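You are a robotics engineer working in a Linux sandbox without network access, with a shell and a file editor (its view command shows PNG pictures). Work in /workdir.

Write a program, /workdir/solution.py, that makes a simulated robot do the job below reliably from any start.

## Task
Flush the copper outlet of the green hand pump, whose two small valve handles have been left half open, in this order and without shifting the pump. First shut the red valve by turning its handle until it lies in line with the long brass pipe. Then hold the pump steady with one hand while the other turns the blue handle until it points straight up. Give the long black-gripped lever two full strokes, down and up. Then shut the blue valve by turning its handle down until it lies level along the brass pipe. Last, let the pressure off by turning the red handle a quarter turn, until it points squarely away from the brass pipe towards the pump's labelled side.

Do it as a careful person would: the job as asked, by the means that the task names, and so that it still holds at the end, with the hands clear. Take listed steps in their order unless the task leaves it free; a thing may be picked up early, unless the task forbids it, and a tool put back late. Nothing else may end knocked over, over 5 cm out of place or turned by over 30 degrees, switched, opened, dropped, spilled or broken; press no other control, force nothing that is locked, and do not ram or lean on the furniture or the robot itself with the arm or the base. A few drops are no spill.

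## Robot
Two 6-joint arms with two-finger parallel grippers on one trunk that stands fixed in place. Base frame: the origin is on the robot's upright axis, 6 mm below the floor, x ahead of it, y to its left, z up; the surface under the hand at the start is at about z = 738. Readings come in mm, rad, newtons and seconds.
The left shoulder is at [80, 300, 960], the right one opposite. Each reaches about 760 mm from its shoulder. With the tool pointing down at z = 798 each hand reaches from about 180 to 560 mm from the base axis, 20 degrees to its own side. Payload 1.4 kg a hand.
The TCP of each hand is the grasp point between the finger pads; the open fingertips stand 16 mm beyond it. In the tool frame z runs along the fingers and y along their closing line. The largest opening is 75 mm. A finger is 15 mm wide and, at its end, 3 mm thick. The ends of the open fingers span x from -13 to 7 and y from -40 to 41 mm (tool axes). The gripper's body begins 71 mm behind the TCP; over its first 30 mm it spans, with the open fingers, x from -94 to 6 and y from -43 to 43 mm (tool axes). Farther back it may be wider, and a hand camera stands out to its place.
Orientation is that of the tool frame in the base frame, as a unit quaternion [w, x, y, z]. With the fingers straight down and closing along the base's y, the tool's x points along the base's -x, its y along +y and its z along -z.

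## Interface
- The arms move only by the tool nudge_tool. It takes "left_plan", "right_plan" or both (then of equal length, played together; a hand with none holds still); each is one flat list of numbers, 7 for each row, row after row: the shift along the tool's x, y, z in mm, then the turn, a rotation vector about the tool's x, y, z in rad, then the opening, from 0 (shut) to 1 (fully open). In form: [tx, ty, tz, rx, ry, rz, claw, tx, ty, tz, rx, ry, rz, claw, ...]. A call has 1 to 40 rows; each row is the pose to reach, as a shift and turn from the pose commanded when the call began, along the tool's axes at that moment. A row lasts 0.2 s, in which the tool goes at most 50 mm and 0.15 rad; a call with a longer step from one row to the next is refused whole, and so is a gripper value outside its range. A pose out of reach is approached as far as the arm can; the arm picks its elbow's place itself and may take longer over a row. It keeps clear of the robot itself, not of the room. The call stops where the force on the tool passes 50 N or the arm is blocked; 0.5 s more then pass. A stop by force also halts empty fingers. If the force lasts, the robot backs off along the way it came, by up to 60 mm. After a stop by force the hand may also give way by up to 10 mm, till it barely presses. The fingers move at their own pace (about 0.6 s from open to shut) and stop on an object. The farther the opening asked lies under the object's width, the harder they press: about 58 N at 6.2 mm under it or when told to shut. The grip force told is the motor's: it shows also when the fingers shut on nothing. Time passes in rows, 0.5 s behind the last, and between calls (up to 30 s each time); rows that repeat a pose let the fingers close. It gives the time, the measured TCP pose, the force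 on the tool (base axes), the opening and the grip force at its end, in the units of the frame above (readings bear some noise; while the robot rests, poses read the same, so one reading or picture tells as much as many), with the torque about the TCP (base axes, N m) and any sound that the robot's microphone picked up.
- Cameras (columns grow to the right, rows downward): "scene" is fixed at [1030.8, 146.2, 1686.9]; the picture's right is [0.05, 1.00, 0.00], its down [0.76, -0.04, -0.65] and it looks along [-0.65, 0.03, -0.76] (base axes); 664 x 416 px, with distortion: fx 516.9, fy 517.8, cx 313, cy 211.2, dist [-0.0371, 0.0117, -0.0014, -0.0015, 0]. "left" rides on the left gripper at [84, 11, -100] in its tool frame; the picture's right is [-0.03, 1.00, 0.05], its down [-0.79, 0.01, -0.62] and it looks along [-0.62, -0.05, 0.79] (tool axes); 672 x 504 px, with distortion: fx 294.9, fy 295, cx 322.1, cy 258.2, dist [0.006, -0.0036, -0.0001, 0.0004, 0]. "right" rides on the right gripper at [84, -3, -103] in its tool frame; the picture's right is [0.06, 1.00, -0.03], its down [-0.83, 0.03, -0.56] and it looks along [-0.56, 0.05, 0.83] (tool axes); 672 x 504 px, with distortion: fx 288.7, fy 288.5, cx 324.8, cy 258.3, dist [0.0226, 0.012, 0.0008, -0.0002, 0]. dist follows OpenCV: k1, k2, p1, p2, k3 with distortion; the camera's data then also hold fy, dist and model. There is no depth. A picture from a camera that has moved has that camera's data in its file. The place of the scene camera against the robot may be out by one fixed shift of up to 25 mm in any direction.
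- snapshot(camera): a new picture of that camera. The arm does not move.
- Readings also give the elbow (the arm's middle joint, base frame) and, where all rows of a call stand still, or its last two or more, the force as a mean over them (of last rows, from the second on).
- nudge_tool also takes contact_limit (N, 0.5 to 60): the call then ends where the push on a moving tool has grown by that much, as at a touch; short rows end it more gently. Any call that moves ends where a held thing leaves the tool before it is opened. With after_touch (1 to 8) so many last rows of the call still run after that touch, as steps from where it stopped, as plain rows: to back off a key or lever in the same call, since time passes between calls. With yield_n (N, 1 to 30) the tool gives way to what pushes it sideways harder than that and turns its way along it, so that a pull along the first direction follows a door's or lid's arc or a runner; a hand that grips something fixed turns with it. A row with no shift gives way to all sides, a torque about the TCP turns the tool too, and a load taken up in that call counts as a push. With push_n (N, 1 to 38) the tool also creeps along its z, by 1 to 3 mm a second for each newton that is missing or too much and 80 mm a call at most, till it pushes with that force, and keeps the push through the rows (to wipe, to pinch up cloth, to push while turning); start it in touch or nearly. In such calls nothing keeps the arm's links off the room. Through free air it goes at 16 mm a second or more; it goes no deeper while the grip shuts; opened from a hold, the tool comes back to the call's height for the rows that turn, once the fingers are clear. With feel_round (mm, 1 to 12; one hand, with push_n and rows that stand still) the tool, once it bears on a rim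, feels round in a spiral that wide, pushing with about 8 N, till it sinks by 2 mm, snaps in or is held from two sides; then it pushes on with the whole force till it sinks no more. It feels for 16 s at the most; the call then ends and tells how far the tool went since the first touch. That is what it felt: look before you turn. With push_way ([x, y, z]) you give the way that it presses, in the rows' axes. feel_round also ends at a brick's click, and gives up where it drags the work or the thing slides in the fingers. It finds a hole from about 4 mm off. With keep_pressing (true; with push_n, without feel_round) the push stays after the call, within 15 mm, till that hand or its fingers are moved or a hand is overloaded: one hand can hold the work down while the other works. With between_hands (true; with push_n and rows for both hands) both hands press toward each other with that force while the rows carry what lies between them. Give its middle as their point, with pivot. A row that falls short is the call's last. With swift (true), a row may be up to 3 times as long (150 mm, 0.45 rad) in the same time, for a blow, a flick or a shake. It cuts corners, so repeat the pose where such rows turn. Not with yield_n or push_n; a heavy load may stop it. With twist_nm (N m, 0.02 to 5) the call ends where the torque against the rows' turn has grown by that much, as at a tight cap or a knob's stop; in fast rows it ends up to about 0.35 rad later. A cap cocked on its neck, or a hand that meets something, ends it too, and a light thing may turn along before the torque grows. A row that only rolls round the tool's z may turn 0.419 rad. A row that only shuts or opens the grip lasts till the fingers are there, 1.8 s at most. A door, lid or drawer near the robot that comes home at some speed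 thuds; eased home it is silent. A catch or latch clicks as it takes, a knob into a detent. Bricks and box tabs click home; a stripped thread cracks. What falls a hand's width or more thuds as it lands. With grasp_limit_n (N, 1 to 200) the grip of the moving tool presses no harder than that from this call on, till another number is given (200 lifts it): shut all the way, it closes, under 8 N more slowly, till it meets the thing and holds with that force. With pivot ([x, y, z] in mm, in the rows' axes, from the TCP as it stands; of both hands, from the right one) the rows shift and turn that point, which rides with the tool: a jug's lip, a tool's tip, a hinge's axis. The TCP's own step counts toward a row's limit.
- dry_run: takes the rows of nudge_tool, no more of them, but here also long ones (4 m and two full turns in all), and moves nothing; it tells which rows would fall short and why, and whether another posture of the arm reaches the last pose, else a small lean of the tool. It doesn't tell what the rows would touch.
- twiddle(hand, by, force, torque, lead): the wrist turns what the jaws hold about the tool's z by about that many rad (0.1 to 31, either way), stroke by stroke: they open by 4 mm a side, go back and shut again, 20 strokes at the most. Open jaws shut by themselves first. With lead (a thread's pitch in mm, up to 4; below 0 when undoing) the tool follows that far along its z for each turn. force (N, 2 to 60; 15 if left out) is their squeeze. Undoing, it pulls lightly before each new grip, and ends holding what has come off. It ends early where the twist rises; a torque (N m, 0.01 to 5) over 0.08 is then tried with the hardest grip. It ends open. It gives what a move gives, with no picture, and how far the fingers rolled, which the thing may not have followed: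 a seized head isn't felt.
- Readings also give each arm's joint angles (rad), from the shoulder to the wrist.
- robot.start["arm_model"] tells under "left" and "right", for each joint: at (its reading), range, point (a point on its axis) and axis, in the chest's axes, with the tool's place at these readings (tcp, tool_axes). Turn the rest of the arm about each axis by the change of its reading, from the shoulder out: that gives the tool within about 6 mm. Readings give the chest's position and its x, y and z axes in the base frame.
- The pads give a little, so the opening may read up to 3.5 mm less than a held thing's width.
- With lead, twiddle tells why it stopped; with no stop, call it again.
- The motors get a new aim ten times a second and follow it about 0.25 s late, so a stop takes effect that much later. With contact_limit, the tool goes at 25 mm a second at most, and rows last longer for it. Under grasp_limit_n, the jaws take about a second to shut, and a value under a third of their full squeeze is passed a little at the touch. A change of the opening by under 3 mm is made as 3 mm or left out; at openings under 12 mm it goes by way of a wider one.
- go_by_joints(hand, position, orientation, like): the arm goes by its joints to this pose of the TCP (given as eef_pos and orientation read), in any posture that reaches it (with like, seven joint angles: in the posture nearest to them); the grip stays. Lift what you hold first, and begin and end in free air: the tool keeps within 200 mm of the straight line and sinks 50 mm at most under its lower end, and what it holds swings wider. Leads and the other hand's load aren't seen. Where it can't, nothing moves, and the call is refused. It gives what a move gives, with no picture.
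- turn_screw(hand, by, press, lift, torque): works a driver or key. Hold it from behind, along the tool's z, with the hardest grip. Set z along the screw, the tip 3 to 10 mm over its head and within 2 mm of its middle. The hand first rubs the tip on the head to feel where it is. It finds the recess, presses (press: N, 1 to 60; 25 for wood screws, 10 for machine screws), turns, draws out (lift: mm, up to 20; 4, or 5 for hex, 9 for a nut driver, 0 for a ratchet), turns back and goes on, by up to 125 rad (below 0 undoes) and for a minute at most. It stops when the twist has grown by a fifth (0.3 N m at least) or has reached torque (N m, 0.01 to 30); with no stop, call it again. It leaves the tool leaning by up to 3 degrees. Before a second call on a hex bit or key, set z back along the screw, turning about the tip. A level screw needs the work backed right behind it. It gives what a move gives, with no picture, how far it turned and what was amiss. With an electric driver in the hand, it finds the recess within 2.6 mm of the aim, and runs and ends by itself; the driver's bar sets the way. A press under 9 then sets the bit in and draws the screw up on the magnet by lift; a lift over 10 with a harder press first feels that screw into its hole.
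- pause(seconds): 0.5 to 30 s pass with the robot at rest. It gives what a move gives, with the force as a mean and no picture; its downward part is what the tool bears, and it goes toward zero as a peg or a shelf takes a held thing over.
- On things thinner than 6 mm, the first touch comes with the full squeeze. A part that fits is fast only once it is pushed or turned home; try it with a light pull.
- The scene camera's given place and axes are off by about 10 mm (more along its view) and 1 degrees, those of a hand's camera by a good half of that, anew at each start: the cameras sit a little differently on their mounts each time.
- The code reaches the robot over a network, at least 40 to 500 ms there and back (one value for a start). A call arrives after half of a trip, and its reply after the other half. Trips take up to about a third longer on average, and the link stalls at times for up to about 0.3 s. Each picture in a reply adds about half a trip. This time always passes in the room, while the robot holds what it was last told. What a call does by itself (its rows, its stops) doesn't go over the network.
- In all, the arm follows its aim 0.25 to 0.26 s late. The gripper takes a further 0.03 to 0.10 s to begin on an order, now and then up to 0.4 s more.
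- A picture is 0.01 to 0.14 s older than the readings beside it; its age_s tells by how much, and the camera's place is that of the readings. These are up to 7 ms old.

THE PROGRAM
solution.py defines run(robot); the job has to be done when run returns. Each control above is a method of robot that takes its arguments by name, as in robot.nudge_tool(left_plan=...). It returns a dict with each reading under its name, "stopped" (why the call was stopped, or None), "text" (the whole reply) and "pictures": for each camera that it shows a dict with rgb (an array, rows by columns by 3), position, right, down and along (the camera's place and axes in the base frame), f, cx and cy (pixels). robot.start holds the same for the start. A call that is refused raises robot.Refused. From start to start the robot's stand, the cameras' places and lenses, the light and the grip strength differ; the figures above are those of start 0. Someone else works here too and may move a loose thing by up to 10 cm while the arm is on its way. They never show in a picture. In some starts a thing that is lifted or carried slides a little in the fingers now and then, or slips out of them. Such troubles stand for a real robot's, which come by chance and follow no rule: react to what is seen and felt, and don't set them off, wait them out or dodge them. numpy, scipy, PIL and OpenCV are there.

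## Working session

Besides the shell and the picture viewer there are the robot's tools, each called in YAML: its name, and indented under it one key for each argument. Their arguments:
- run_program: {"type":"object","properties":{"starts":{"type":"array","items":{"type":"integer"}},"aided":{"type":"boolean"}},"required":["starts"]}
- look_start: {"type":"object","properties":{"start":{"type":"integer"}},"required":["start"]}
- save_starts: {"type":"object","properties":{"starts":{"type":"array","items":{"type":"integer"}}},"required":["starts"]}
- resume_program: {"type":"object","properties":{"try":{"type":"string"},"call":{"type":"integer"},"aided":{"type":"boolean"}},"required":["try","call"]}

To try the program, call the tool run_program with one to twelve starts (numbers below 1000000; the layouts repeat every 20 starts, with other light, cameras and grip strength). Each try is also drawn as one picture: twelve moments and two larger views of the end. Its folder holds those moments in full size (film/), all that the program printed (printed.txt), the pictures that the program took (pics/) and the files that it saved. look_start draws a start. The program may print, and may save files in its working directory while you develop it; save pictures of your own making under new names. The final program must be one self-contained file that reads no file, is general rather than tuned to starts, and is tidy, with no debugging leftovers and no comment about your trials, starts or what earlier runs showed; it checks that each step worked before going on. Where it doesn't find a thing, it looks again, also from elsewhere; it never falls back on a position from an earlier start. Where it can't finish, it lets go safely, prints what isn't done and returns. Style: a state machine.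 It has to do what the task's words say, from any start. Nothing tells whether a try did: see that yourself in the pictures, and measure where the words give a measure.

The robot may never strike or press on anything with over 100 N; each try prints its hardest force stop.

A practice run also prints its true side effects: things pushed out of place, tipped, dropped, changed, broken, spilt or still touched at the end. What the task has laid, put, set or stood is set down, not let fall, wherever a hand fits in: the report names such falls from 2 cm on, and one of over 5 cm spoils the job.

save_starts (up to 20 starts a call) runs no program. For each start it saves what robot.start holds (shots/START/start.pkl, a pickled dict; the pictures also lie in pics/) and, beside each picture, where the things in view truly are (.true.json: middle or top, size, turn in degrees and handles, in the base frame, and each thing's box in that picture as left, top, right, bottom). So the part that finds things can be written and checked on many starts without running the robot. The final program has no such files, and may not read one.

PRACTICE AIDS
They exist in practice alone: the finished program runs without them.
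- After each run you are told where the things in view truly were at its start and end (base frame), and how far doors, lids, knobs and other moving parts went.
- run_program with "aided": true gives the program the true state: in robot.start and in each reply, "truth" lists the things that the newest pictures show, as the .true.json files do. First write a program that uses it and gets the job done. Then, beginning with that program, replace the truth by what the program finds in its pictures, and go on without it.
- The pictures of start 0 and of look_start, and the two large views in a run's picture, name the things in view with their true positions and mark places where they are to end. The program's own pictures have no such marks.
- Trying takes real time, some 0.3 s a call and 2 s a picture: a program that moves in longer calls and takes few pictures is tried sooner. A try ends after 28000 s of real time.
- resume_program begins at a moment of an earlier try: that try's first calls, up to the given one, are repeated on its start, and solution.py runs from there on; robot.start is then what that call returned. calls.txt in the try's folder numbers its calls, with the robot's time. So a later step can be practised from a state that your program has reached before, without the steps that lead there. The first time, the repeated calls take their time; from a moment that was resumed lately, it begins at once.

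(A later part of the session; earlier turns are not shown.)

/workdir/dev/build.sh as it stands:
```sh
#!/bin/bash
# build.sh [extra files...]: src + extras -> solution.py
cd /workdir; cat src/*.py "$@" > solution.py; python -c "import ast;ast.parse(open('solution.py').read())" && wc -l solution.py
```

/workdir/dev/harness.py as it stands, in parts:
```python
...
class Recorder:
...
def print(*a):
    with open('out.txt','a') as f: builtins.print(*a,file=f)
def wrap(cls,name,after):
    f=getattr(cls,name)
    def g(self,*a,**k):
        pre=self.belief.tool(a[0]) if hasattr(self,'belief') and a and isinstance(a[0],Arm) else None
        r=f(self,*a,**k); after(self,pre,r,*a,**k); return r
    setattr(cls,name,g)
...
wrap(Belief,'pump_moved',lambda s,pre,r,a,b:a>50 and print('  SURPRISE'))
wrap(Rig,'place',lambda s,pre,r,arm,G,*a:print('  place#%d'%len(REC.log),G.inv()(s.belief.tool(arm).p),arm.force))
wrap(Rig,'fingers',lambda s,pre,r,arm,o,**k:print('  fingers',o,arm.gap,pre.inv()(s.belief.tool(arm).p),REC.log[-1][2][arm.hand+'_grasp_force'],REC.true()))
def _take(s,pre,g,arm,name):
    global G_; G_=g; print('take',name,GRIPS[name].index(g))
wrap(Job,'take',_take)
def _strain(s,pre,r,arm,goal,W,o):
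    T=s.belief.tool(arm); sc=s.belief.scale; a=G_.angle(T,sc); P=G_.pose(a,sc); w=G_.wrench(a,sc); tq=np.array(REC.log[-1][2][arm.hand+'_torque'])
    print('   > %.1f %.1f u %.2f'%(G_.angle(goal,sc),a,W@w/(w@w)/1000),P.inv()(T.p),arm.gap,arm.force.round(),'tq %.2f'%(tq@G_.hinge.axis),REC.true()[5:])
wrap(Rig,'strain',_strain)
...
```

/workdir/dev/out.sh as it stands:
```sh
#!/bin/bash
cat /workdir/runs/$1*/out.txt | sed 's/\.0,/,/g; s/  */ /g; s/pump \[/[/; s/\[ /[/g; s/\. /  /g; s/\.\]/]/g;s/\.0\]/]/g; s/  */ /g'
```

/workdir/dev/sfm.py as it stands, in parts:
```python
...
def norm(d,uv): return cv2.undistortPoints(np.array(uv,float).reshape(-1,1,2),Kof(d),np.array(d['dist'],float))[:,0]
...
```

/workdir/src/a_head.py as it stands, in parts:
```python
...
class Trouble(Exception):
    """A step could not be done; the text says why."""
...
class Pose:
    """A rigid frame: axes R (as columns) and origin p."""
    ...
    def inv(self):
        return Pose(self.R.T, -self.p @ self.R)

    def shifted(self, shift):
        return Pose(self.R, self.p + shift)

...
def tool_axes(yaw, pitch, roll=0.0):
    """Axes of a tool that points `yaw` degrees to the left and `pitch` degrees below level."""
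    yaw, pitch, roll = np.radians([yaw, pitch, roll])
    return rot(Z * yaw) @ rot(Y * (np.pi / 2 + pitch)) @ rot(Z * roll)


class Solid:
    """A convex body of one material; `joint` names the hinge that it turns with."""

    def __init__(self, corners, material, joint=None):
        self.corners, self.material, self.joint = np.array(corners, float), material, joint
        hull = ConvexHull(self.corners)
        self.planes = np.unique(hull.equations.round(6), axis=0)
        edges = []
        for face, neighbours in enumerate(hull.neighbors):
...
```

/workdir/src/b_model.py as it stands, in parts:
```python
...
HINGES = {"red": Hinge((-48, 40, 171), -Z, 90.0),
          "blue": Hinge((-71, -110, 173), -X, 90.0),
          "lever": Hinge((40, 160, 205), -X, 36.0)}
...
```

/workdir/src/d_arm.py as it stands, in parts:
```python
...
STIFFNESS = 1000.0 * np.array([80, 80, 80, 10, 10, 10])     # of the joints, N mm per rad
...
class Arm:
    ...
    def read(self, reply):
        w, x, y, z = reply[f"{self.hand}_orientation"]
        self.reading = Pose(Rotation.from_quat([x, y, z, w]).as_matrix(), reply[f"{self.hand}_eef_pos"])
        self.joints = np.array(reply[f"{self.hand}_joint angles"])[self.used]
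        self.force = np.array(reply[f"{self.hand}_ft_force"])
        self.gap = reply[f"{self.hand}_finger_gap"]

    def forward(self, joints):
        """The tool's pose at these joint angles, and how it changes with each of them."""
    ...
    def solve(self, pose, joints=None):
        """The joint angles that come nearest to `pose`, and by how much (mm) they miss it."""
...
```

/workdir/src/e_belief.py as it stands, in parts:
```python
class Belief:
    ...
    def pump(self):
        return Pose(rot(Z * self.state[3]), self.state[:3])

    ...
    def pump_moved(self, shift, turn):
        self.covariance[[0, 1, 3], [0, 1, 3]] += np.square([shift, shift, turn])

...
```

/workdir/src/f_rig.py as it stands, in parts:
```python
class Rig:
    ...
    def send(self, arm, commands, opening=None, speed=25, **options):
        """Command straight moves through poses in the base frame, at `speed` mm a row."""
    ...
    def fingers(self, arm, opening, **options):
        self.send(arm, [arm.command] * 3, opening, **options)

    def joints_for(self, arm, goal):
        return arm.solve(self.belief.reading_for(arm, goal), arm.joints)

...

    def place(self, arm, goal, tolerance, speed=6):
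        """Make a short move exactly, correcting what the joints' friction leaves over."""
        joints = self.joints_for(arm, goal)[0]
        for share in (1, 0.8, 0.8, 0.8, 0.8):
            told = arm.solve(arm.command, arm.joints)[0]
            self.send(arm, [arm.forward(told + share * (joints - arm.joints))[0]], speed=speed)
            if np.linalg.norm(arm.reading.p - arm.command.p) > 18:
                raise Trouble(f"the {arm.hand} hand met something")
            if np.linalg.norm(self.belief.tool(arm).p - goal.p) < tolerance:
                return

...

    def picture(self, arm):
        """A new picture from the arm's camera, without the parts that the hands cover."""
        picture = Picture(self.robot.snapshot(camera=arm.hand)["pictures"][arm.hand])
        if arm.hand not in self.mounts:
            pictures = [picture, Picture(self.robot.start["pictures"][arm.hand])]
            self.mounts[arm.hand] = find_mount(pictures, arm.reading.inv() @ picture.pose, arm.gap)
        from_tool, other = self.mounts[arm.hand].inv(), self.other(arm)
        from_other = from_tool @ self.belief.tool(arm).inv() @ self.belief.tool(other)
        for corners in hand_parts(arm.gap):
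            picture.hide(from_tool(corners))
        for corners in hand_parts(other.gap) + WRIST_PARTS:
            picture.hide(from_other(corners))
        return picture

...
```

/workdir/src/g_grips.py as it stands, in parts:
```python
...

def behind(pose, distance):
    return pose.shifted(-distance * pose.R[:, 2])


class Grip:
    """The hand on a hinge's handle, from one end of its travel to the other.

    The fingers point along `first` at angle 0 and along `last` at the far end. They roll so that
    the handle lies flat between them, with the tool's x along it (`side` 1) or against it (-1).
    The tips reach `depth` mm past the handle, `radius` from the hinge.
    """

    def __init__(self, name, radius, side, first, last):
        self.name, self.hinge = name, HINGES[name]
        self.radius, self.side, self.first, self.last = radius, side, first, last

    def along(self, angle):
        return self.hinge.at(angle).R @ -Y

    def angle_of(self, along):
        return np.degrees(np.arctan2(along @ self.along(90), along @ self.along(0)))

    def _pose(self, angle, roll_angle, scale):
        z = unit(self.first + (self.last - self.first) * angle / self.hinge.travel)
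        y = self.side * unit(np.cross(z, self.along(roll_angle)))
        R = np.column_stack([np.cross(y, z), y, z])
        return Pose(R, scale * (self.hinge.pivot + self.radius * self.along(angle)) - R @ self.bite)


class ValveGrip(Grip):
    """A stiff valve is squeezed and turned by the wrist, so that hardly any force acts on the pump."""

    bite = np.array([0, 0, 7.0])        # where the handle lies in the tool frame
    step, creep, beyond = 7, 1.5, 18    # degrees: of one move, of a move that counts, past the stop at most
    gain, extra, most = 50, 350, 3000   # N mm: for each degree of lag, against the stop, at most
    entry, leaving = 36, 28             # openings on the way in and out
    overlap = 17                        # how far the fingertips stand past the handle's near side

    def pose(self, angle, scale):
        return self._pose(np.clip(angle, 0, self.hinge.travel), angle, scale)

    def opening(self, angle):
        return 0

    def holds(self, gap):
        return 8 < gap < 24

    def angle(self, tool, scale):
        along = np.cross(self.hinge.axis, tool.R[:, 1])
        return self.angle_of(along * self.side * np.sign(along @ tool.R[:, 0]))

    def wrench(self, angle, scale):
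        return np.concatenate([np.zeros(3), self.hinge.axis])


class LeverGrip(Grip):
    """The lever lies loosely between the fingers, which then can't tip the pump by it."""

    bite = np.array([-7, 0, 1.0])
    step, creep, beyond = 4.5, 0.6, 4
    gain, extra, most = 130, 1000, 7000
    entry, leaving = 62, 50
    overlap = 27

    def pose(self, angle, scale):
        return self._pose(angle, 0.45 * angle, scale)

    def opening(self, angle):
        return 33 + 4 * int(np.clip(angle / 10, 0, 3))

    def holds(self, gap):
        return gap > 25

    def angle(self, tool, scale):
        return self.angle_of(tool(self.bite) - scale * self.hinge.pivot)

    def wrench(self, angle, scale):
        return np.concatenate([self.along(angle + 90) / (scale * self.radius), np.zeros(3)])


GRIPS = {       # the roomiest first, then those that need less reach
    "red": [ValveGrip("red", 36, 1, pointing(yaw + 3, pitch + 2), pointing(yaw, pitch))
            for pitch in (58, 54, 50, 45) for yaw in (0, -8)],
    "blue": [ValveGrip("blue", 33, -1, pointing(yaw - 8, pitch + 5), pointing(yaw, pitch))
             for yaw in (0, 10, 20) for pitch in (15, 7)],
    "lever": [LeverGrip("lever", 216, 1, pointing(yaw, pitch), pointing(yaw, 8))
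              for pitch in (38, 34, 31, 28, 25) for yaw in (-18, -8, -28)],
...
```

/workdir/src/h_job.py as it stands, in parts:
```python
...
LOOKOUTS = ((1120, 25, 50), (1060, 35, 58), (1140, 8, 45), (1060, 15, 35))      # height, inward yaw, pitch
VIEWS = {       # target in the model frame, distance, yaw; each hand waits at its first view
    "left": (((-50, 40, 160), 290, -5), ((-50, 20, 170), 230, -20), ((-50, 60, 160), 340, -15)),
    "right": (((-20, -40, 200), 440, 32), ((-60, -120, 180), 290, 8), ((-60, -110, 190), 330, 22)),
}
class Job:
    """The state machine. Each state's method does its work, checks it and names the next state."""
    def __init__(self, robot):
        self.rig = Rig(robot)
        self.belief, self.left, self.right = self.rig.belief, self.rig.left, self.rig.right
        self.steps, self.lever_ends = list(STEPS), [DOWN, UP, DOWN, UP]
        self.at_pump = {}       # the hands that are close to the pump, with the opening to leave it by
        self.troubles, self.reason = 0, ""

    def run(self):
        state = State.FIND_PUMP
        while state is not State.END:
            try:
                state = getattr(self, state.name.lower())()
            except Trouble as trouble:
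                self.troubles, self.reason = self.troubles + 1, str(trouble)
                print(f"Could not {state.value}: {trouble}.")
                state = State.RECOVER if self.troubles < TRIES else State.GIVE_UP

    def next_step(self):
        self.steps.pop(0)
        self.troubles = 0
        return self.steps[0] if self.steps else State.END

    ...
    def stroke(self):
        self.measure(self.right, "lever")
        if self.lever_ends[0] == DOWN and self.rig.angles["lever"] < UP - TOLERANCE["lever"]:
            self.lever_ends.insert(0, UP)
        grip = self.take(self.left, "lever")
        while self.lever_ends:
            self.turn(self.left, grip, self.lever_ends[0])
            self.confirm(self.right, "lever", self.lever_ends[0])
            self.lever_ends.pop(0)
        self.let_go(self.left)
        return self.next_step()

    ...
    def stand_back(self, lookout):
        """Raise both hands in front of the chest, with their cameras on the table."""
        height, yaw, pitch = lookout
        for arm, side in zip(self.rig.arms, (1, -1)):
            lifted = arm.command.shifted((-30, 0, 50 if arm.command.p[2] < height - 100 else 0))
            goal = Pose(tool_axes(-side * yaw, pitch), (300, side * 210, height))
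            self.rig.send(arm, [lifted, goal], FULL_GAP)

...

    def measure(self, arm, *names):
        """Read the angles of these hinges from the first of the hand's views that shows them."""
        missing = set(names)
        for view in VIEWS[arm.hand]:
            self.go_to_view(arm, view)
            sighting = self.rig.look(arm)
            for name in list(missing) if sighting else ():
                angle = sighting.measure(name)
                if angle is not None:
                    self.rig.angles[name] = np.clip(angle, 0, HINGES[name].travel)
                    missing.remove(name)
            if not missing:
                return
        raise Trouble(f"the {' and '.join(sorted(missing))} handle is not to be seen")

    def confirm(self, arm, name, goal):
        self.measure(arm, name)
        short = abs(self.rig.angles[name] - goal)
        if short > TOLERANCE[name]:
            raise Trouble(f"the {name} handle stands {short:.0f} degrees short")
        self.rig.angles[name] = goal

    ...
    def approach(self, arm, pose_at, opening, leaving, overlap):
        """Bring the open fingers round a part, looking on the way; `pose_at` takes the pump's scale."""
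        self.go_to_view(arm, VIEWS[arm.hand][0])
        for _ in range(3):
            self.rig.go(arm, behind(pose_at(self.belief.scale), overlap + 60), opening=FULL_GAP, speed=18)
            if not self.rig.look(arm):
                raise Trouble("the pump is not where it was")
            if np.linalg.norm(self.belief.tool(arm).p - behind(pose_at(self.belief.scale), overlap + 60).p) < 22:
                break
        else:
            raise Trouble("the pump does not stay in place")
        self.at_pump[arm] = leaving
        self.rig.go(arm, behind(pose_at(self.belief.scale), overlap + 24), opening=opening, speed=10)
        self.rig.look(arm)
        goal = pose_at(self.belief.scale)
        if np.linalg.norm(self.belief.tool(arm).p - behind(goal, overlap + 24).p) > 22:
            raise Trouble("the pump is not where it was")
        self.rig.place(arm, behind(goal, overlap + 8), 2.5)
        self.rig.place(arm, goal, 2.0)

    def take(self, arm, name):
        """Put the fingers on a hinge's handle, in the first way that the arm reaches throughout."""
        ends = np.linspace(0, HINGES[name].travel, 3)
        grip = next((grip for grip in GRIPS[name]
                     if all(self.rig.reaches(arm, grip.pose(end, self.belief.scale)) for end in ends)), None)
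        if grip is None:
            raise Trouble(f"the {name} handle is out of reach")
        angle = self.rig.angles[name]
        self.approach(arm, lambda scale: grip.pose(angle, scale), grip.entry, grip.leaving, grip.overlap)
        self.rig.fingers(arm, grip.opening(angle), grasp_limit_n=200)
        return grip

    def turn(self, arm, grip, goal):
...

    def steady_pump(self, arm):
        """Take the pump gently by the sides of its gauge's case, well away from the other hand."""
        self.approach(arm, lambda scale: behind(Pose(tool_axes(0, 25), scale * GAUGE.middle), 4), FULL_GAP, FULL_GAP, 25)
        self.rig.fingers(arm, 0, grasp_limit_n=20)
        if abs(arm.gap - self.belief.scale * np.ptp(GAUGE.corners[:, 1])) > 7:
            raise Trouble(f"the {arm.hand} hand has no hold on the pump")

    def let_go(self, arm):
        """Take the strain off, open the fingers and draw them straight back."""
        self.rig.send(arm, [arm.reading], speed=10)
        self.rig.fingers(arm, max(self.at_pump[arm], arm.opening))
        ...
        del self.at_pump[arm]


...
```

View /workdir/pics/z.png

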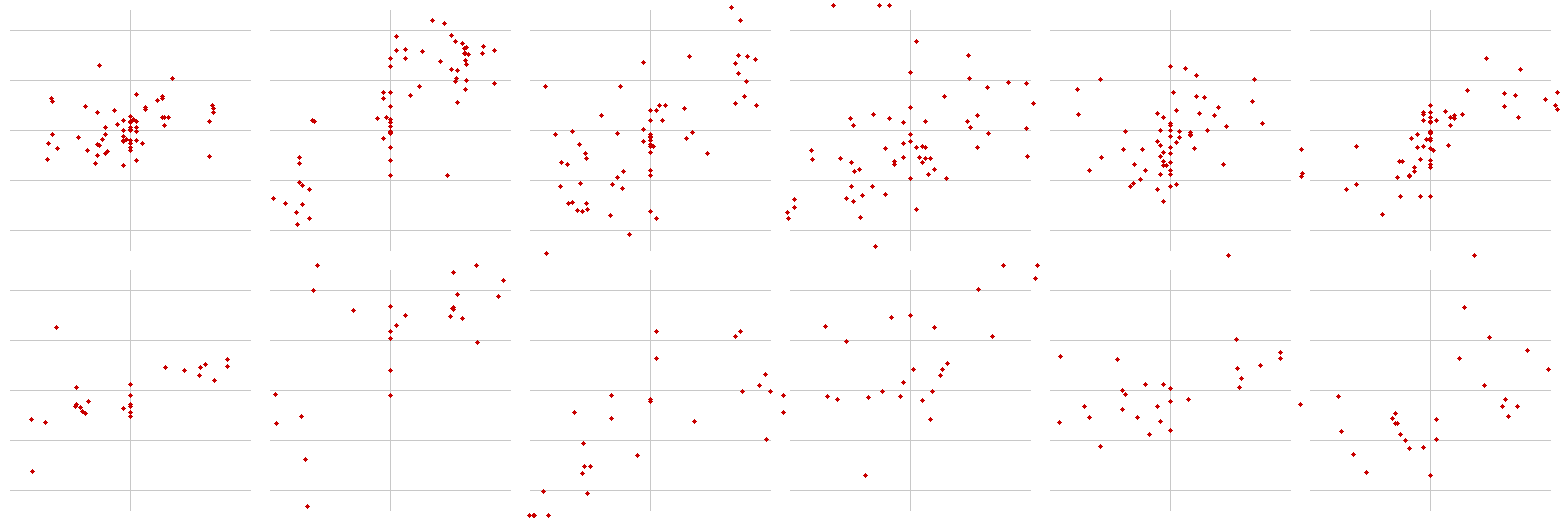

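```bash
cd /workdir && cat > dev/exp4.py <<'E'


def run(robot):
    job=Job(robot); rig=job.rig; L=rig.left; B=rig.belief
    job.stand_back(LOOKOUTS[0])
    print(robot.log[-1][2]['text'][:600])
    def lag(a): return np.degrees(a.solve(a.command,a.joints)[0]-a.joints)
    def err(a,G): return G.inv()(a.reading.p)
    np.set_printoptions(precision=2)
    BAND=np.radians([.15,.5,.45,.4,.25,.3])
    for G in (Pose(tool_axes(0,58,45),(520,220,1000)),Pose(tool_axes(0,58,90),(480,120,960))):
        a=L; q=a.solve(G,a.joints)[0]
        rig.send(a,[behind(G,80),behind(G,40)],speed=12)
        rig.send(a,[G],speed=6); print('A',err(a,G),lag(a))
        for i in range(3): rig.send(a,[a.command]*3); print('  wait',err(a,G),lag(a))
        # dither
        rig.send(a,[behind(G,80),behind(G,40)],speed=12); told=q.copy()
        for k in range(3):
            rig.send(a,[a.forward(told)[0]]+[a.forward(told+s*BAND)[0] for s in (2,2,-1.6,-1.6,1.3,1.3,-1,-1,.7,.7,0)],speed=25); print('D',err(a,G),lag(a)); told+=q-a.joints
        # creep
        rig.send(a,[behind(G,80),behind(G,40)],speed=12)
        for d in (24,14,8,4,2,0,0):
            told=a.solve(a.command,a.joints)[0]; want=a.solve(behind(G,d),a.joints)[0]-a.joints
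            rig.send(a,[a.forward(told+want)[0]]*3,speed=6); print('C',d,err(a,behind(G,d)),lag(a))
E
dev/build.sh dev/exp4.py dev/harness.py
```

```text
1120 solution.py
```

run_program:
  starts: [0]
  aided: true

```text
start 0: the program ran to its end; ended at 79 s after 36 calls; force stops 0; side effects: none; picture: runs/009_start0/film.png
truly, at the start (base frame, mm): red release valve middle [568.0, 215.0, 902.0], turned to 45.0 degrees (shut 0.0, open 90.0); green test pump middle [634.0, 200.0, 858.0], turned -85.0 degrees; blue stub valve middle [579.0, 65.0, 927.0], turned to 45.0 degrees (shut 0.0, open 90.0); pump lever middle [672.0, 199.0, 1050.0], turned to -0.0 degrees (shut 0.0, open 36.0); narrow waste elbow middle [461.0, -205.0, 758.0], turned -25.0 degrees; cream cleaner flip lid middle [440.0, 515.0, 940.0], turned to -0.0 degrees (shut 0.0, open 150.0); wide waste elbow middle [565.0, -234.0, 761.0], turned -54.0 degrees; cream cleaner middle [440.0, 515.0, 837.0], turned 37.0 degrees; waste pipe adaptor middle [592.0, -339.0, 760.0], turned -85.0 degrees; swept waste bend middle [540.0, -436.0, 761.0], turned -136.0 degrees; brass blanking cap middle [590.0, 166.0, 906.0], turned -85.0 degrees; pump piston middle [662.0, 304.0, 931.0], slid to 0.0 (shut 0.0, open 39.0); swept waste tee middle [632.0, -286.0, 761.0], turned -50.0 degrees; large push-fit coupler collet middle [476.0, -531.0, 756.0], slid to -0.0 (shut 0.0, open 1.0); large push-fit coupler collar middle [491.0, -526.0, 756.0], turned to -0.0 degrees (shut 0.0, open 90.0); large push-fit coupler middle [509.0, -519.0, 756.0], turned 18.0 degrees
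truly, at the end (base frame, mm): red release valve middle [568.0, 215.0, 902.0], turned to 45.0 degrees (shut 0.0, open 90.0); green test pump middle [634.0, 200.0, 858.0], turned -85.0 degrees; blue stub valve middle [579.0, 65.0, 927.0], turned to 45.0 degrees (shut 0.0, open 90.0); pump lever middle [672.0, 199.0, 1050.0], turned to -0.0 degrees (shut 0.0, open 36.0); brass blanking cap middle [590.0, 166.0, 906.0], turned -85.0 degrees; pump piston middle [662.0, 304.0, 931.0], slid to 0.0 (shut 0.0, open 39.0); narrow waste elbow middle [461.0, -205.0, 758.0], turned -25.0 degrees; cream cleaner flip lid middle [440.0, 515.0, 940.0], turned to -0.0 degrees (shut 0.0, open 150.0); clear pipe clip bag middle [760.0, -84.0, 768.0], turned -85.0 degrees; front right small clip lid middle [631.0, 441.0, 780.0], turned to -0.0 degrees (shut 0.0, open 150.0); wide waste elbow middle [565.0, -234.0, 761.0], turned -54.0 degrees; cream cleaner middle [440.0, 515.0, 837.0], turned 37.0 degrees; back right small clip lid middle [668.0, 445.0, 780.0], turned to -0.0 degrees (shut 0.0, open 150.0); small clip jaw middle [686.0, -208.0, 745.0], turned to -5.0 degrees (shut -5.0, open 20.0)
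truly, parts that move: red release valve turns from 0 (shut) to 90 (open) degrees: 45 at the start, 45 to 45 on the way, 45 at the end; blue stub valve turns from 0 (shut) to 90 (open) degrees: 45 at the start, 45 to 45 on the way, 45 at the end; pump lever turns from 0 (shut) to 36 (open) degrees: -0 at the start, -0 to -0 on the way, -0 at the end; cream cleaner flip lid turns from 0 (shut) to 150 (open) degrees: -0 at the start, -0 to -0 on the way, -0 at the end; pump piston slides from 0 (shut) to 39 (open) mm: 0 at the start, 0 to 0 on the way, 0 at the end; large push-fit coupler collet slides from 0 (shut) to 1 (open) mm: -0 at the start, -0 to -0 on the way, -0 at the end; large push-fit coupler collar turns from 0 (shut) to 90 (open) degrees: -0 at the start, -0 to -0 on the way, -0 at the end; large push-fit coupler collar turns from 0 (shut) to 90 (open) degrees: -0 at the start, -0 to -0 on the way, -0 at the end
```

```bash
cd /workdir && cat runs/009*/out.txt
```

```text
time: 6.2
left_eef_pos: [301.2, 211.1, 1117.1]
left_orientation: [0.329, 0.203, 0.919, -0.075]
left_ft_force: [-0.3, 0.9, -2.3]
left_torque: [-0.01, 0.0, 0.0]
left_finger_gap: 75.1
left_grasp_force: 0.1
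left_joint angles: [0.318, -0.386, 0.0, 1.672, 1.169, 1.491, -0.089]
left_elbow: [-14.9, 324.9, 1205.1]
right_eef_pos: [300.0, -210.6, 1115.3]
right_orientation: [0.327, -0.201, 0.92, 0.074]
right_ft_force: [0.1, -0.8, -2.6]
right_torque: [0.02, -0.03, -0.01]
right_finger_gap: 75.1
right_grasp_force: 0.0
right_joint angles: [0.323, -0.389, 0.0, 1.681, 1.169, 1.497, -0.082]
right_elbow: [-15.9, 
A [-1.87  1.87 -6.49] [-0.24  0.77  0.23 -0.32 -0.54 -0.41]
  wait [-1.81  1.81 -6.54] [-0.24  0.77  0.23 -0.32 -0.54 -0.41]
  wait [-1.81  1.81 -6.54] [-0.24  0.77  0.23 -0.32 -0.54 -0.41]
  wait [-1.81  1.81 -6.54] [-0.24  0.77  0.23 -0.33 -0.54 -0.41]
D [1.64 0.2  1.25] [ 0.16 -0.04 -0.17 -0.04  0.09  0.22]
D [0.6  0.11 0.37] [ 0.21 -0.07 -0.23  0.04  0.18  0.16]
D [ 0.15 -1.14 -0.81] [ 0.08  0.01 -0.29 -0.28  0.04 -0.02]
C 24 [-1.58  2.29  0.94] [-0.02  0.52  0.13 -0.17 -0.23 -0.25]
C 14 [-0.95 -0.61  0.59] [-0.1   0.45  0.22 -0.16 -0.22 -0.29]
C 8 [-0.04  1.03 -0.37] [ 0.05  0.47  0.32 -0.17 -0.05 -0.04]
C 4 [ 0.37 -0.23 -0.04] [ 0.12  0.64  0.1  -0.    0.08  0.02]
C 2 [ 0.26 -0.26 -1.18] [ 0.03  1.02 -0.27  0.03  0.2   0.05]
C 0 [ 0.19 -0.05  0.84] [ 0.02  0.97 -0.43  0.16  0.29  0.04]
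C 0 [ 0.23 -0.23  1.09] [ 0.01  0.94 -0.59  0.28  0.15  0.03]
A [-1.5   3.09 -6.08] [-0.38  0.42  0.65 -0.74 -0.53 -0.4 ]
  wait [-1.3   3.13 -5.95] [-0.38  0.42  0.76 -0.74 -0.53 -0.4 ]
  wait [-1.3   3.13 -5.95] [-0.38  0.42  0.76 -0.74 -0.53 -0.4 ]
  wait [-1.3   3.13 -5.95] [-0.38  0.42  0.76 -0.74 -0.53 -0.4 ]
D [ 0.9  -3.19  1.9 ] [ 0.02 -0.1  -0.32 -0.17  0.15  0.06]
D [-0.7   0.87  0.31] [-0.07 -0.2  -0.3   0.05  0.02 -0.06]
D [-0.1   0.74  0.7 ] [-0.05 -0.3  -0.34  0.28  0.06 -0.06]
C 24 [0.4  0.71 0.03] [-0.06  0.64  0.56 -0.57 -0.01 -0.29]
C 14 [ 0.   -1.89  0.79] [-0.18  0.77 -0.04 -0.12  0.02 -0.53]
C 8 [ 1.6  -1.26  0.02] [-0.16  0.9  -0.31 -0.26 -0.07 -0.22]
C 4 [ 0.6  -1.65  0.61] [-0.31  0.83 -0.46 -0.59 -0.24 -0.06]
C 2 [ 0.4   0.26 -0.31] [-0.31  0.89 -0.49 -0.62 -0.28 -0.1 ]
C 0 [0.   0.6  1.67] [-0.12  0.73 -0.47 -0.39 -0.07 -0.21]
C 0 [-0.4   0.4   1.43] [-0.04  0.57 -0.44 -0.17  0.14 -0.33]
```

```bash
cd /workdir && dev/out.sh 008 | awk '/take lever/{c++} c==2' | head -62 | sed 's/ r 4 b 90//; s/\[63[34], 20., 858\] -85.0//' | cut -c1-90;  dev/out.sh 008 | awk '/take blue/{c++} c==1' | sed -n 6,18p | sed 's/\[63[34], 20., 858\] -85.0//'; dev/out.sh 008 | awk '/take blue/{c++} c==2' | sed -n 12,22p | sed 's/\[63[34], 20., 858\] -85.0//'
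```

```text
take lever 0
 > 31.7 34.8 u 0.00 [0.3 -0.4 1.1] 44.9 [-3 1 0] tq 0.03 l 35 
 > 30.3 31.2 u -0.39 [1.1 -0.2 -0.2] 45.2 [-4 2 1] tq 0.07 l 32 
 > 26.7 26.8 u -0.52 [1.9 0.2 -1.3] 41.1 [-2 1 1] tq 0.06 l 27 
 > 22.3 21.8 u -0.53 [2.4 0.6 -2 ] 41.1 [-4 1 1] tq 0.08 l 22 
 > 17.3 18.0 u -0.47 [2.7 0.7 -1.7] 37.4 [-4 -0 2] tq 0.10 l 18 
 > 13.5 14.0 u -0.56 [3.1 1.3 -2.4] 37.4 [-4 1 2] tq 0.04 l 14 
 > 9.5 9.4 u -0.62 [2.9 1.4 -2 ] 33.7 [-4 2 2] tq 0.04 l 9 
 > 4.9 5.5 u -0.61 [2 1.3 -1.5] 33.7 [-8 1 1] tq 0.12 l 5 
 > 1.0 0.9 u -0.68 [1.6 1.5 -1.6] 33.7 [-6 1 2] tq 0.09 l 0 
 > -1.8 -0.0 u -0.67 [0.5 -0.4 0.7] 33.7 [-7 2 3] tq 0.10 l 0 
 > -2.7 -0.5 u -0.90 [-0.1 -1.4 1.8] 33.7 [-5 2 4] tq -0.02 l 0 
 > -3.2 -0.9 u -1.19 [-1.3 -1.8 2 ] 33.7 [-3 -0 5] tq 0.06 l 0 
 > -3.6 -1.2 u -1.49 [-1.8 -2.3 2.4] 33.7 [-3 -0 7] tq 0.08 l 0 
 > -3.9 -1.9 u -1.80 [-2.6 -3 3 ] 34.0 [-0 -0 8] tq 0.06 l 0 
 > -4.6 -2.4 u -2.07 [-3 -2.9 2.7] 34.0 [-5 0 9] tq 0.12 l 0 
 > -5.1 -2.9 u -2.35 [-3.6 -3.6 3.3] 34.0 [-0 -1 11] tq 0.01 l 0 
 > -5.6 -3.4 u -2.64 [-4.3 -4.5 4.1] 34.3 [2 -2 12] tq 0.06 l 0 
 > -6.1 -3.8 u -2.92 [-5.1 -5.2 4.6] 34.3 [1 -1 13] tq 0.07 l 0 
 > -6.5 -4.5 u -3.22 [-6 -6.3 5.5] 34.3 [4 -2 14] tq 0.04 l 0 
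look#167 right 0.52 308 [-0.2 0 0.1] s 0.957
 measure lever 0.0 TRUE l 0 
 > 0.0 3.1 u 0.00 [-3.5 -7 8.9] 33.7 [8 -0 1] tq -0.02 l 5 
 > 7.6 9.0 u -0.39 [-4 -6.3 9.7] 33.7 [11 -1 1] tq -0.09 l 11 
 > 13.5 11.8 u -0.57 [-5.3 -3.8 6.3] 37.1 [11 -3 1] tq -0.07 l 13 
 > 16.3 15.1 u -0.35 [-6.3 -2.4 4.9] 37.1 [14 -2 0] tq -0.08 l 16 
 > 19.6 18.8 u -0.21 [-6.3 -2.2 5.6] 36.7 [5 0 0] tq -0.09 l 20 
 > 23.3 24.1 u -0.10 [-6.6 -1 4.8] 40.8 [7 -0 1] tq -0.05 l 25 
 > 28.6 26.8 u -0.20 [-6.3 0 3 ] 40.8 [7 -1 -0] tq -0.06 l 27 
 > 31.3 30.7 u 0.04 [-6.2 0.3 3.3] 44.9 [5 -0 -0] tq 0.01 l 32 
 > 35.2 35.7 u 0.11 [-6.4 0.7 4 ] 44.9 [2 -1 -1] tq 0.00 l 36 
 > 38.4 36.7 u 0.04 [-4.4 0.6 2.4] 44.9 [-0 -0 -1] tq -0.12 l 36 
 > 39.4 39.3 u 0.26 [-3.5 0.5 2.6] 44.9 [2 -0 -1] tq -0.08 l 36 
 > 42.0 39.6 u 0.28 [-3.5 0.8 1.2] 45.2 [6 -3 -0] tq 0.02 l 36 
 > 42.3 39.9 u 0.59 [-3.7 0.9 1.2] 45.2 [8 -3 -2] tq 0.04 l 36 
 > 42.6 40.2 u 0.90 [-3.8 0.9 1.3] 45.6 [3 -4 -4] tq 0.10 l 36 
look#182 right 0.53 371 [0.3 -0.3 -0.1] s 0.957
 measure lever 36.0 TRUE l 36 
 > 35.7 35.6 u 0.00 [-3.9 0.8 1 ] 44.9 [-3 2 -2] tq 0.08 l 36 
 > 31.1 34.3 u 0.02 [-2.7 -0.3 3.4] 44.9 [-0 0 -1] tq 0.04 l 35 
 > 29.8 32.0 u -0.41 [-2.1 -0.1 2 ] 41.1 [-1 2 1] tq 0.10 l 32 
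 > 27.5 26.1 u -0.70 [-1.9 0.9 -1.4] 41.1 [-0 1 0] tq 0.07 l 26 
 > 21.6 21.1 u -0.51 [-1.4 1.2 -2.2] 41.1 [-4 2 2] tq 0.06 l 21 
 > 16.6 16.9 u -0.44 [-0.7 0.9 -1.7] 37.4 [-4 1 1] tq 0.06 l 17 
 > 12.4 13.1 u -0.49 [-1.1 0.5 -0.8] 37.4 [-7 1 2] tq 0.07 l 13 
 > 8.6 9.4 u -0.57 [-0.7 0.3 -0.5] 33.7 [-2 1 2] tq 0.05 l 9 
 > 4.9 5.3 u -0.67 [-0.8 0.5 -0.7] 33.7 [-6 1 2] tq 0.08 l 5 
 > 0.8 0.7 u -0.73 [-1.3 0.5 -0.9] 33.7 [-1 1 3] tq 0.05 l 0 
 > -2.0 -0.2 u -0.71 [-3.2 -1.2 0.7] 33.7 [-9 2 2] tq 0.08 l 0 
 > -2.9 -0.5 u -0.95 [-2.4 -1.4 1.2] 33.7 [-5 1 4] tq 0.07 l 0 
 > -3.2 -0.9 u -1.26 [-2.6 -1.8 1.6] 33.7 [2 -1 6] tq 0.06 l 0 
 > -3.6 -1.4 u -1.56 [-4.1 -2.5 2 ] 33.7 [-6 0 8] tq 0.03 l 0 
 > -4.1 -2.2 u -1.84 [-5.3 -3.6 3 ] 34.0 [2 0 9] tq 0.10 l 0 
 > -4.9 -2.8 u -2.09 [-5.3 -3.8 3.1] 34.0 [-5 -0 10] tq 0.09 l 0 
 > -5.5 -3.2 u -2.37 [-6.3 -4.2 3.1] 34.0 [-1 -0 11] tq 0.09 l 0 
 > -5.9 -3.8 u -2.67 [-7 -5.4 4.3] 34.0 [1 -1 13] tq 0.05 l 0 
 > -6.5 -4.2 u -2.94 [-7.5 -5.7 4.3] 34.3 [-3 -2 13] tq 0.04 l 0 
look#202 right 0.52 308 [-0.3 0.2 0 ] s 0.957
 measure lever 0.0 TRUE l 0 
 > 0.3 3.4 u 0.00 [-4.5 -6.8 8.6] 33.7 [4 -1 -1] tq -0.05 l 5 
 > 7.9 9.5 u -0.40 [-5.7 -5.8 9 ] 33.7 [14 -1 0] tq -0.11 l 11 
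 > 14.0 11.7 u -0.60 [-6.2 -2.8 4.7] 37.1 [11 -0 0] tq -0.07 l 13 
 > 63.1 61.2 u 0.80 [0.9 -1.5 -1.3] 13.9 [-6 -3 -1] tq -0.96 r 4 b 61 l 36 
 > 68.2 67.3 u 0.90 [1 -1.6 -0.8] 13.6 [-7 -6 -3] tq -1.08 r 4 b 67 l 36 
 > 74.3 73.3 u 0.94 [1.1 -1.1 -1.5] 13.3 [-3 -3 -2] tq -0.93 r 4 b 73 l 36 
 > 80.3 79.8 u 0.99 [1.1 -0.9 -1.4] 13.3 [-5 -3 -1] tq -0.88 r 4 b 79 l 36 
 > 86.8 86.4 u 1.02 [1.1 -0.7 -1.3] 13.3 [-6 -4 -1] tq -0.97 r 4 b 86 l 36 
 > 90.6 90.1 u 1.04 [1.3 -0.4 -1.3] 13.3 [-6 -5 -1] tq -0.92 r 4 b 89 l 36 
 > 94.3 91.4 u 1.06 [1.2 -0.1 -1 ] 13.3 [-5 -2 0] tq -1.45 r 4 b 90 l 36 
 > 95.6 92.1 u 1.21 [1.7 0.6 -1.4] 13.6 [-9 -7 -2] tq -1.96 r 4 b 90 l 36 
 > 96.3 92.8 u 1.38 [1.5 0.3 -1.3] 13.9 [-1 -2 -2] tq -1.82 r 4 b 90 l 36 
 > 97.0 93.9 u 1.56 [1.6 0.2 -1.4] 14.3 [-2 -2 -3] tq -2.05 r 4 b 90 l 36 
 > 98.1 95.4 u 1.72 [1.6 1 -1.9] 15.0 [-6 -4 -1] tq -2.03 r 4 b 90 l 36 
 > 99.6 96.7 u 1.85 [1.6 1 -2 ] 15.6 [-5 -4 -2] tq -2.13 r 4 b 90 l 36 
 > 100.9 98.8 u 1.99 [1.1 -0.5 -1.4] 16.7 [-1 -0 -1] tq -2.39 r 4 b 90 l 36 
 > 35.5 35.8 u -1.15 [1.1 1.9 0.4] 14.3 [1 -1 -2] tq 0.83 r 4 b 38 l 36 
 > 28.8 29.2 u -1.17 [2.3 1.5 0 ] 14.3 [0 -1 1] tq 0.85 r 4 b 31 l 36 
 > 22.2 22.8 u -1.18 [3.4 1.5 -0.8] 14.3 [2 -0 0] tq 0.84 r 4 b 25 l 36 
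 > 15.8 16.5 u -1.22 [3.4 1.5 -0.7] 14.6 [-0 -3 0] tq 0.98 r 4 b 19 l 36 
 > 9.5 10.5 u -1.25 [3.4 1.4 -1.2] 14.6 [0 -2 1] tq 0.86 r 4 b 13 l 36 
 > 3.5 3.9 u -1.30 [3.5 1.4 -1.3] 14.6 [-0 -2 2] tq 0.95 r 4 b 7 l 36 
 > -0.3 0.5 u -1.32 [3.5 1.1 -1.2] 14.6 [-2 -6 3] tq 0.99 r 4 b 4 l 36 
 > -3.7 -3.0 u -1.36 [3.5 -0.2 -1.1] 15.0 [-0 -4 1] tq 1.02 r 4 b 0 l 36 
 > -7.2 -3.4 u -1.40 [3.6 -0.5 -0.9] 15.0 [-0 -3 2] tq 1.05 r 4 b -0 l 36 
 > -7.6 -3.7 u -1.58 [3.7 -0.4 -1 ] 15.0 [-2 -6 1] tq 1.31 r 4 b -0 l 36 
 > -7.9 -3.7 u -1.78 [3.7 -0.1 -1.1] 15.0 [-2 -5 1] tq 1.23 r 4 b -0 l 36 
```

```bash
cd /workdir/dev && python - <<'E'
from PIL import Image
W=Image.new('RGB',(1344,504))
for i,n in enumerate(('143','197')):
    W.paste(Image.open(f'/workdir/runs/008_start0/pics/{n}_right.png').rotate(180),(672*i,0))
W.save('/workdir/pics/z.png')
E
```

```text
(no output)
```

View /workdir/pics/z.png

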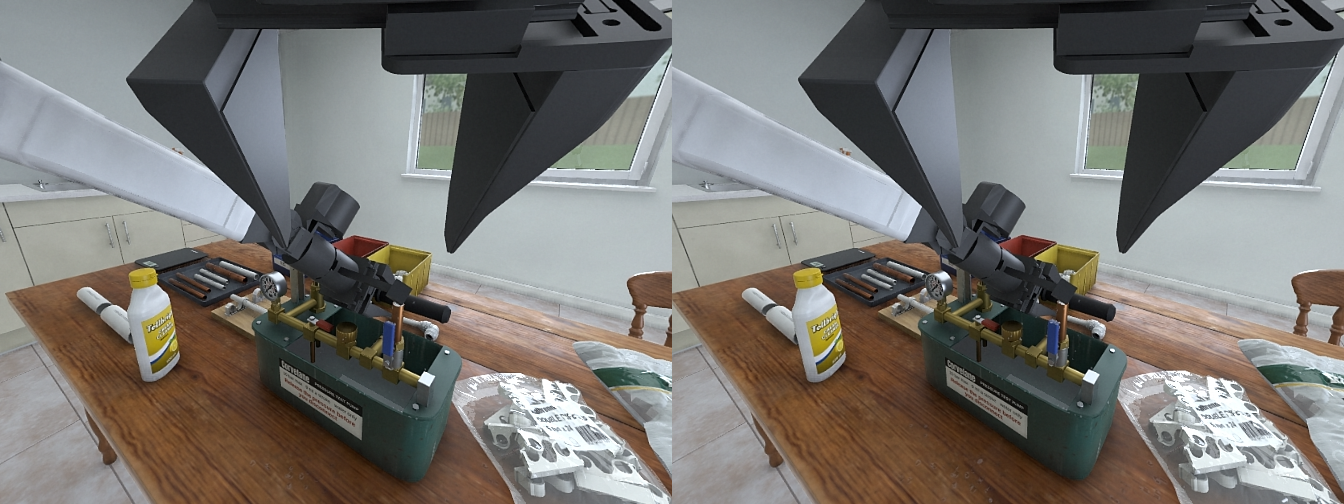

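```bash
cd /workdir && python - <<'E'
import re
def sub(f,a,b):
    s=open(f).read(); assert s.count(a)==1,(f,a,s.count(a)); open(f,'w').write(s.replace(a,b))
def between(f,a,b,new):
    s=open(f).read(); i=s.index(a); j=s.index(b,i); open(f,'w').write(s[:i]+new+s[j:])
sub('src/d_arm.py','''        self.force = np.array(reply[f"{self.hand}_ft_force"])
''','''        self.felt = np.array([reply[f"{self.hand}_ft_force"], 1000 * np.array(reply[f"{self.hand}_torque"])])
''')
between('src/f_rig.py','    def place(','    def picture(','''    def creep(self, arm, goal):
        """Advance to `goal` in ever shorter steps, each correcting what friction left over of the last."""
        for _ in range(14):
            rest = -goal.inv()(self.belief.tool(arm).p)[2]
            if rest < 1.2:
                return
            joints = self.joints_for(arm, behind(goal, max(rest - 10, 0.55 * rest - 1, 0.3)))[0]
            told = arm.solve(arm.command, arm.joints)[0]
            self.send(arm, [arm.forward(told + joints - arm.joints)[0]], speed=6)
            if np.linalg.norm(arm.reading.p - arm.command.p) > 20:
                break
        raise Trouble(f"the {arm.hand} hand met something")

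    def strain(self, arm, goal, wrench, opening):
        """Command the soft joints so that the tool is at `goal` while it exerts `wrench` (N, N mm).

        Gives the wrench that the tool then exerts by the readings.
        """
        joints = self.joints_for(arm, goal)[0]
        torques = (wrench.reshape(2, 3) @ self.belief.pump.R.T).ravel() @ arm.forward(joints)[1]
        told = np.clip(joints + torques / STIFFNESS, *arm.limits.T)
        self.send(arm, [arm.forward(told)[0]], opening, speed=10)
        return -(arm.felt @ self.belief.pump.R).ravel()

''')
between('src/g_grips.py','def behind','class Grip','')
sub('src/a_head.py','class Solid:','''def behind(pose, distance):
    """The tool's pose drawn back along its fingers."""
    return pose.shifted(-distance * pose.R[:, 2])


class Solid:''')
between('src/g_grips.py','    The tips reach','    def along','''    The handle's point at `radius` from the hinge stays at `bite` in the tool frame.
    """

    def __init__(self, name, radius, bite, side, first, last):
        self.name, self.hinge, self.bite = name, HINGES[name], np.array(bite, float)
        self.radius, self.side, self.first, self.last = radius, side, first, last

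''')
between('src/g_grips.py','    bite = np.array([0, 0, 7.0])','    entry, leaving = 36','''    step, beyond = 7, 14                # degrees: of one move, past the stop at most
    gain, most = 50, 3000               # effort in N mm: added for each degree of lag, at most
    usual, extra = 900, 200             # load in N mm: of a free handle, and the rise that marks its stop
''')
between('src/g_grips.py','    bite = np.array([-7, 0, 1.0])','    entry, leaving = 62','''    step, beyond = 4.5, 6
    gain, most = 130, 9000
    usual, extra = 500, 500
''')
sub('src/g_grips.py','"red", 36, 1,','"red", 28, (-7.5, 0, 9.7), 1,')
sub('src/g_grips.py','"blue", 33, -1,','"blue", 33, (0, 0, 7.5), -1,')
sub('src/g_grips.py','"lever", 216, 1,','"lever", 216, (-7, 0, 1), 1,')
sub('src/h_job.py','''        self.rig.place(arm, behind(goal, overlap + 8), 2.5)
        self.rig.place(arm, goal, 2.0)
''','''        self.rig.creep(arm, goal)
''')
between('src/h_job.py','        return grip\n','    def steady_pump','''        return Hold(self.rig, arm, grip)

    def set_valve(self, arm, name, goal):
        self.take(arm, name).turn(goal)
        self.let_go(arm)
        self.confirm(arm, name, goal)

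''')
between('src/h_job.py','        grip = self.take(self.left, "lever")','            self.lever_ends.pop(0)','''        hold = self.take(self.left, "lever")
        while self.lever_ends:
            if not hold.turn(self.lever_ends[0]):
                self.confirm(self.right, "lever", self.lever_ends[0], views=1)
''')
sub('src/h_job.py','def measure(self, arm, *names):','def measure(self, arm, *names, views=None):')
sub('src/h_job.py','for view in VIEWS[arm.hand]:','for view in VIEWS[arm.hand][:views]:')
sub('src/h_job.py','''    def confirm(self, arm, name, goal):
        self.measure(arm, name)''','''    def confirm(self, arm, name, goal, views=None):
        self.measure(arm, name, views=views)''')
sub('src/h_job.py','self.troubles, self.reason = 0, ""','self.troubles = 0')
sub('src/h_job.py','self.troubles, self.reason = self.troubles + 1, str(trouble)','self.troubles += 1')
open('src/g_grips.py','a').write('''

class Hold:
    """A hand that has taken a handle and drives it with no more effort than that takes."""

    def __init__(self, rig, arm, grip):
        self.rig, self.arm, self.grip, self.scale = rig, arm, grip, rig.belief.scale
        self.effort = 0.0

    def angle(self):
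        tool = self.rig.belief.tool(self.arm)
        angle = self.grip.angle(tool, self.scale)
        astray = np.linalg.norm(tool.p - self.grip.pose(angle, self.scale).p)
        if astray > 16 or not self.grip.holds(self.arm.gap):
            raise Trouble(f"the fingers are not on the {self.grip.name} handle")
        return angle

    def drive(self, aim, effort):
        """Make one move; gives the torque about the hinge that the hand then exerts."""
        grip, wrench = self.grip, self.grip.wrench(aim, self.scale)
        exerted = self.rig.strain(self.arm, grip.pose(aim, self.scale), effort * wrench, grip.opening(aim))
        return exerted @ wrench / (wrench @ wrench)

    def turn(self, goal):
        """Take the handle to the end of its travel at `goal`. Tells whether its stop was felt there."""
        grip, way = self.grip, 1 if goal > 0 else -1
        angle, effort, loads = self.angle(), self.effort, [self.grip.usual]
        self.rig.angles[grip.name] = goal
        self.rig.belief.pump_moved(1.0, 0.005)
        while way * (angle - goal) < grip.beyond:
            step = np.clip(way * (goal - angle), grip.step / 2, grip.step)
            aim = angle + way * step
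            load = way * self.drive(aim, effort)
            angle = self.angle()
            lag = way * (aim - angle)
            pressed = load > max(loads[-4:]) + grip.extra or way * (effort - self.effort) > 2.5 * grip.extra
            if lag < step / 2:
                loads.append(load)
                self.effort = effort
            elif pressed and way * (goal - angle) < grip.step / 3:
                return True
            effort += way * grip.gain * lag
            if abs(effort) > grip.most:
                raise Trouble(f"the {grip.name} handle does not move")
        return False
''')
s=open('dev/harness.py').read()
s=s.replace("wrap(Rig,'place',lambda s,pre,r,arm,G,*a:print('  place#%d'%len(REC.log),G.inv()(s.belief.tool(arm).p),arm.force))","wrap(Rig,'creep',lambda s,pre,r,arm,G,*a:print('  creep#%d'%len(REC.log),G.inv()(s.belief.tool(arm).p),arm.felt[0],'lag %.0f'%np.linalg.norm(arm.reading.p-arm.command.p)))")
s=s.replace("global G_; G_=g; print('take',name,GRIPS[name].index(g))","global G_; G_=g.grip; print('take',name,GRIPS[name].index(g.grip))").replace('arm.force.round()','arm.felt[0].round()')
s+="wrap(Hold,'turn',lambda s,pre,r,g:print('turned',s.grip.name,g,r))\n"
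open('dev/harness.py','w').write(s)
E
cat > dev/sum.py <<'E'
import sys,glob,re,numpy as np
num=lambda s:[float(x) for x in re.findall(r'-?\d+\.?\d*',s)]
for d in sorted(glob.glob(f'/workdir/runs/{sys.argv[1]}*')):
    L=open(d+'/out.txt').read().splitlines(); print('==',d.split('/')[-1]); rows=[]; line=''; M={'left':[],'right':[]}
    def flush(tag):
        global rows,line
        if rows:
            r=np.array([x[:11] for x in rows]); lever=name=='lever'; ld=np.hypot(r[:,8],r[:,9]) if lever else abs(r[:,10])
            tr=(' true %.0f'%rows[-1][11+['red','blue','lever'].index(name)]) if len(rows[-1])>11 else ''
            line+=' |%s n%d end%.1f%s ld%.1f/%.1f gap%.0f-%.0f z%.0f..%.0f F%.0f'%(tag,len(r),r[-1,1],tr,np.median(ld),ld.max(),r[:,6].min(),r[:,6].max(),r[:,5].min(),r[:,5].max(),np.hypot(r[:,7],r[:,8]).max())
        rows=[]
    for l in L:
        w=l.split()
        if not w: continue
        if w[0]=='>': rows.append(num(l))
        elif w[0]=='turned': flush('' if w[3]=='True' else 'NOSTOP')
        elif w[0]=='take': name=w[1]; print(line) if line else 0; line=f'{name}{w[2]} at{cr}'
        elif w[0].startswith('creep'): cr=str([round(x) for x in num(l)[1:4]]).replace(' ','')+'lag'+w[-1]
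        elif w[0].startswith('look'):
            if w[2]=='NONE': line+=' '+w[0]+w[1][0]+':NONE'
            else: M[w[1]].append((float(w[2]),float(w[3])))
        elif w[0]=='measure': line+=f' {w[1][0]}={w[2]}'
        elif w[0]=='fingers':
            if w[1]=='0' and float(w[2])>30: line+=f' hold{cr} {w[2]}'
        elif w[0].startswith('Done'): line+=' DONE'
        else: flush('ABORT'); line+=' !!'+l
    flush('ABORT'); print(line,' minmatch',*[np.min(m,0).tolist() for m in M.values() if m])
E
dev/build.sh dev/harness.py
```

```text
1125 solution.py
```

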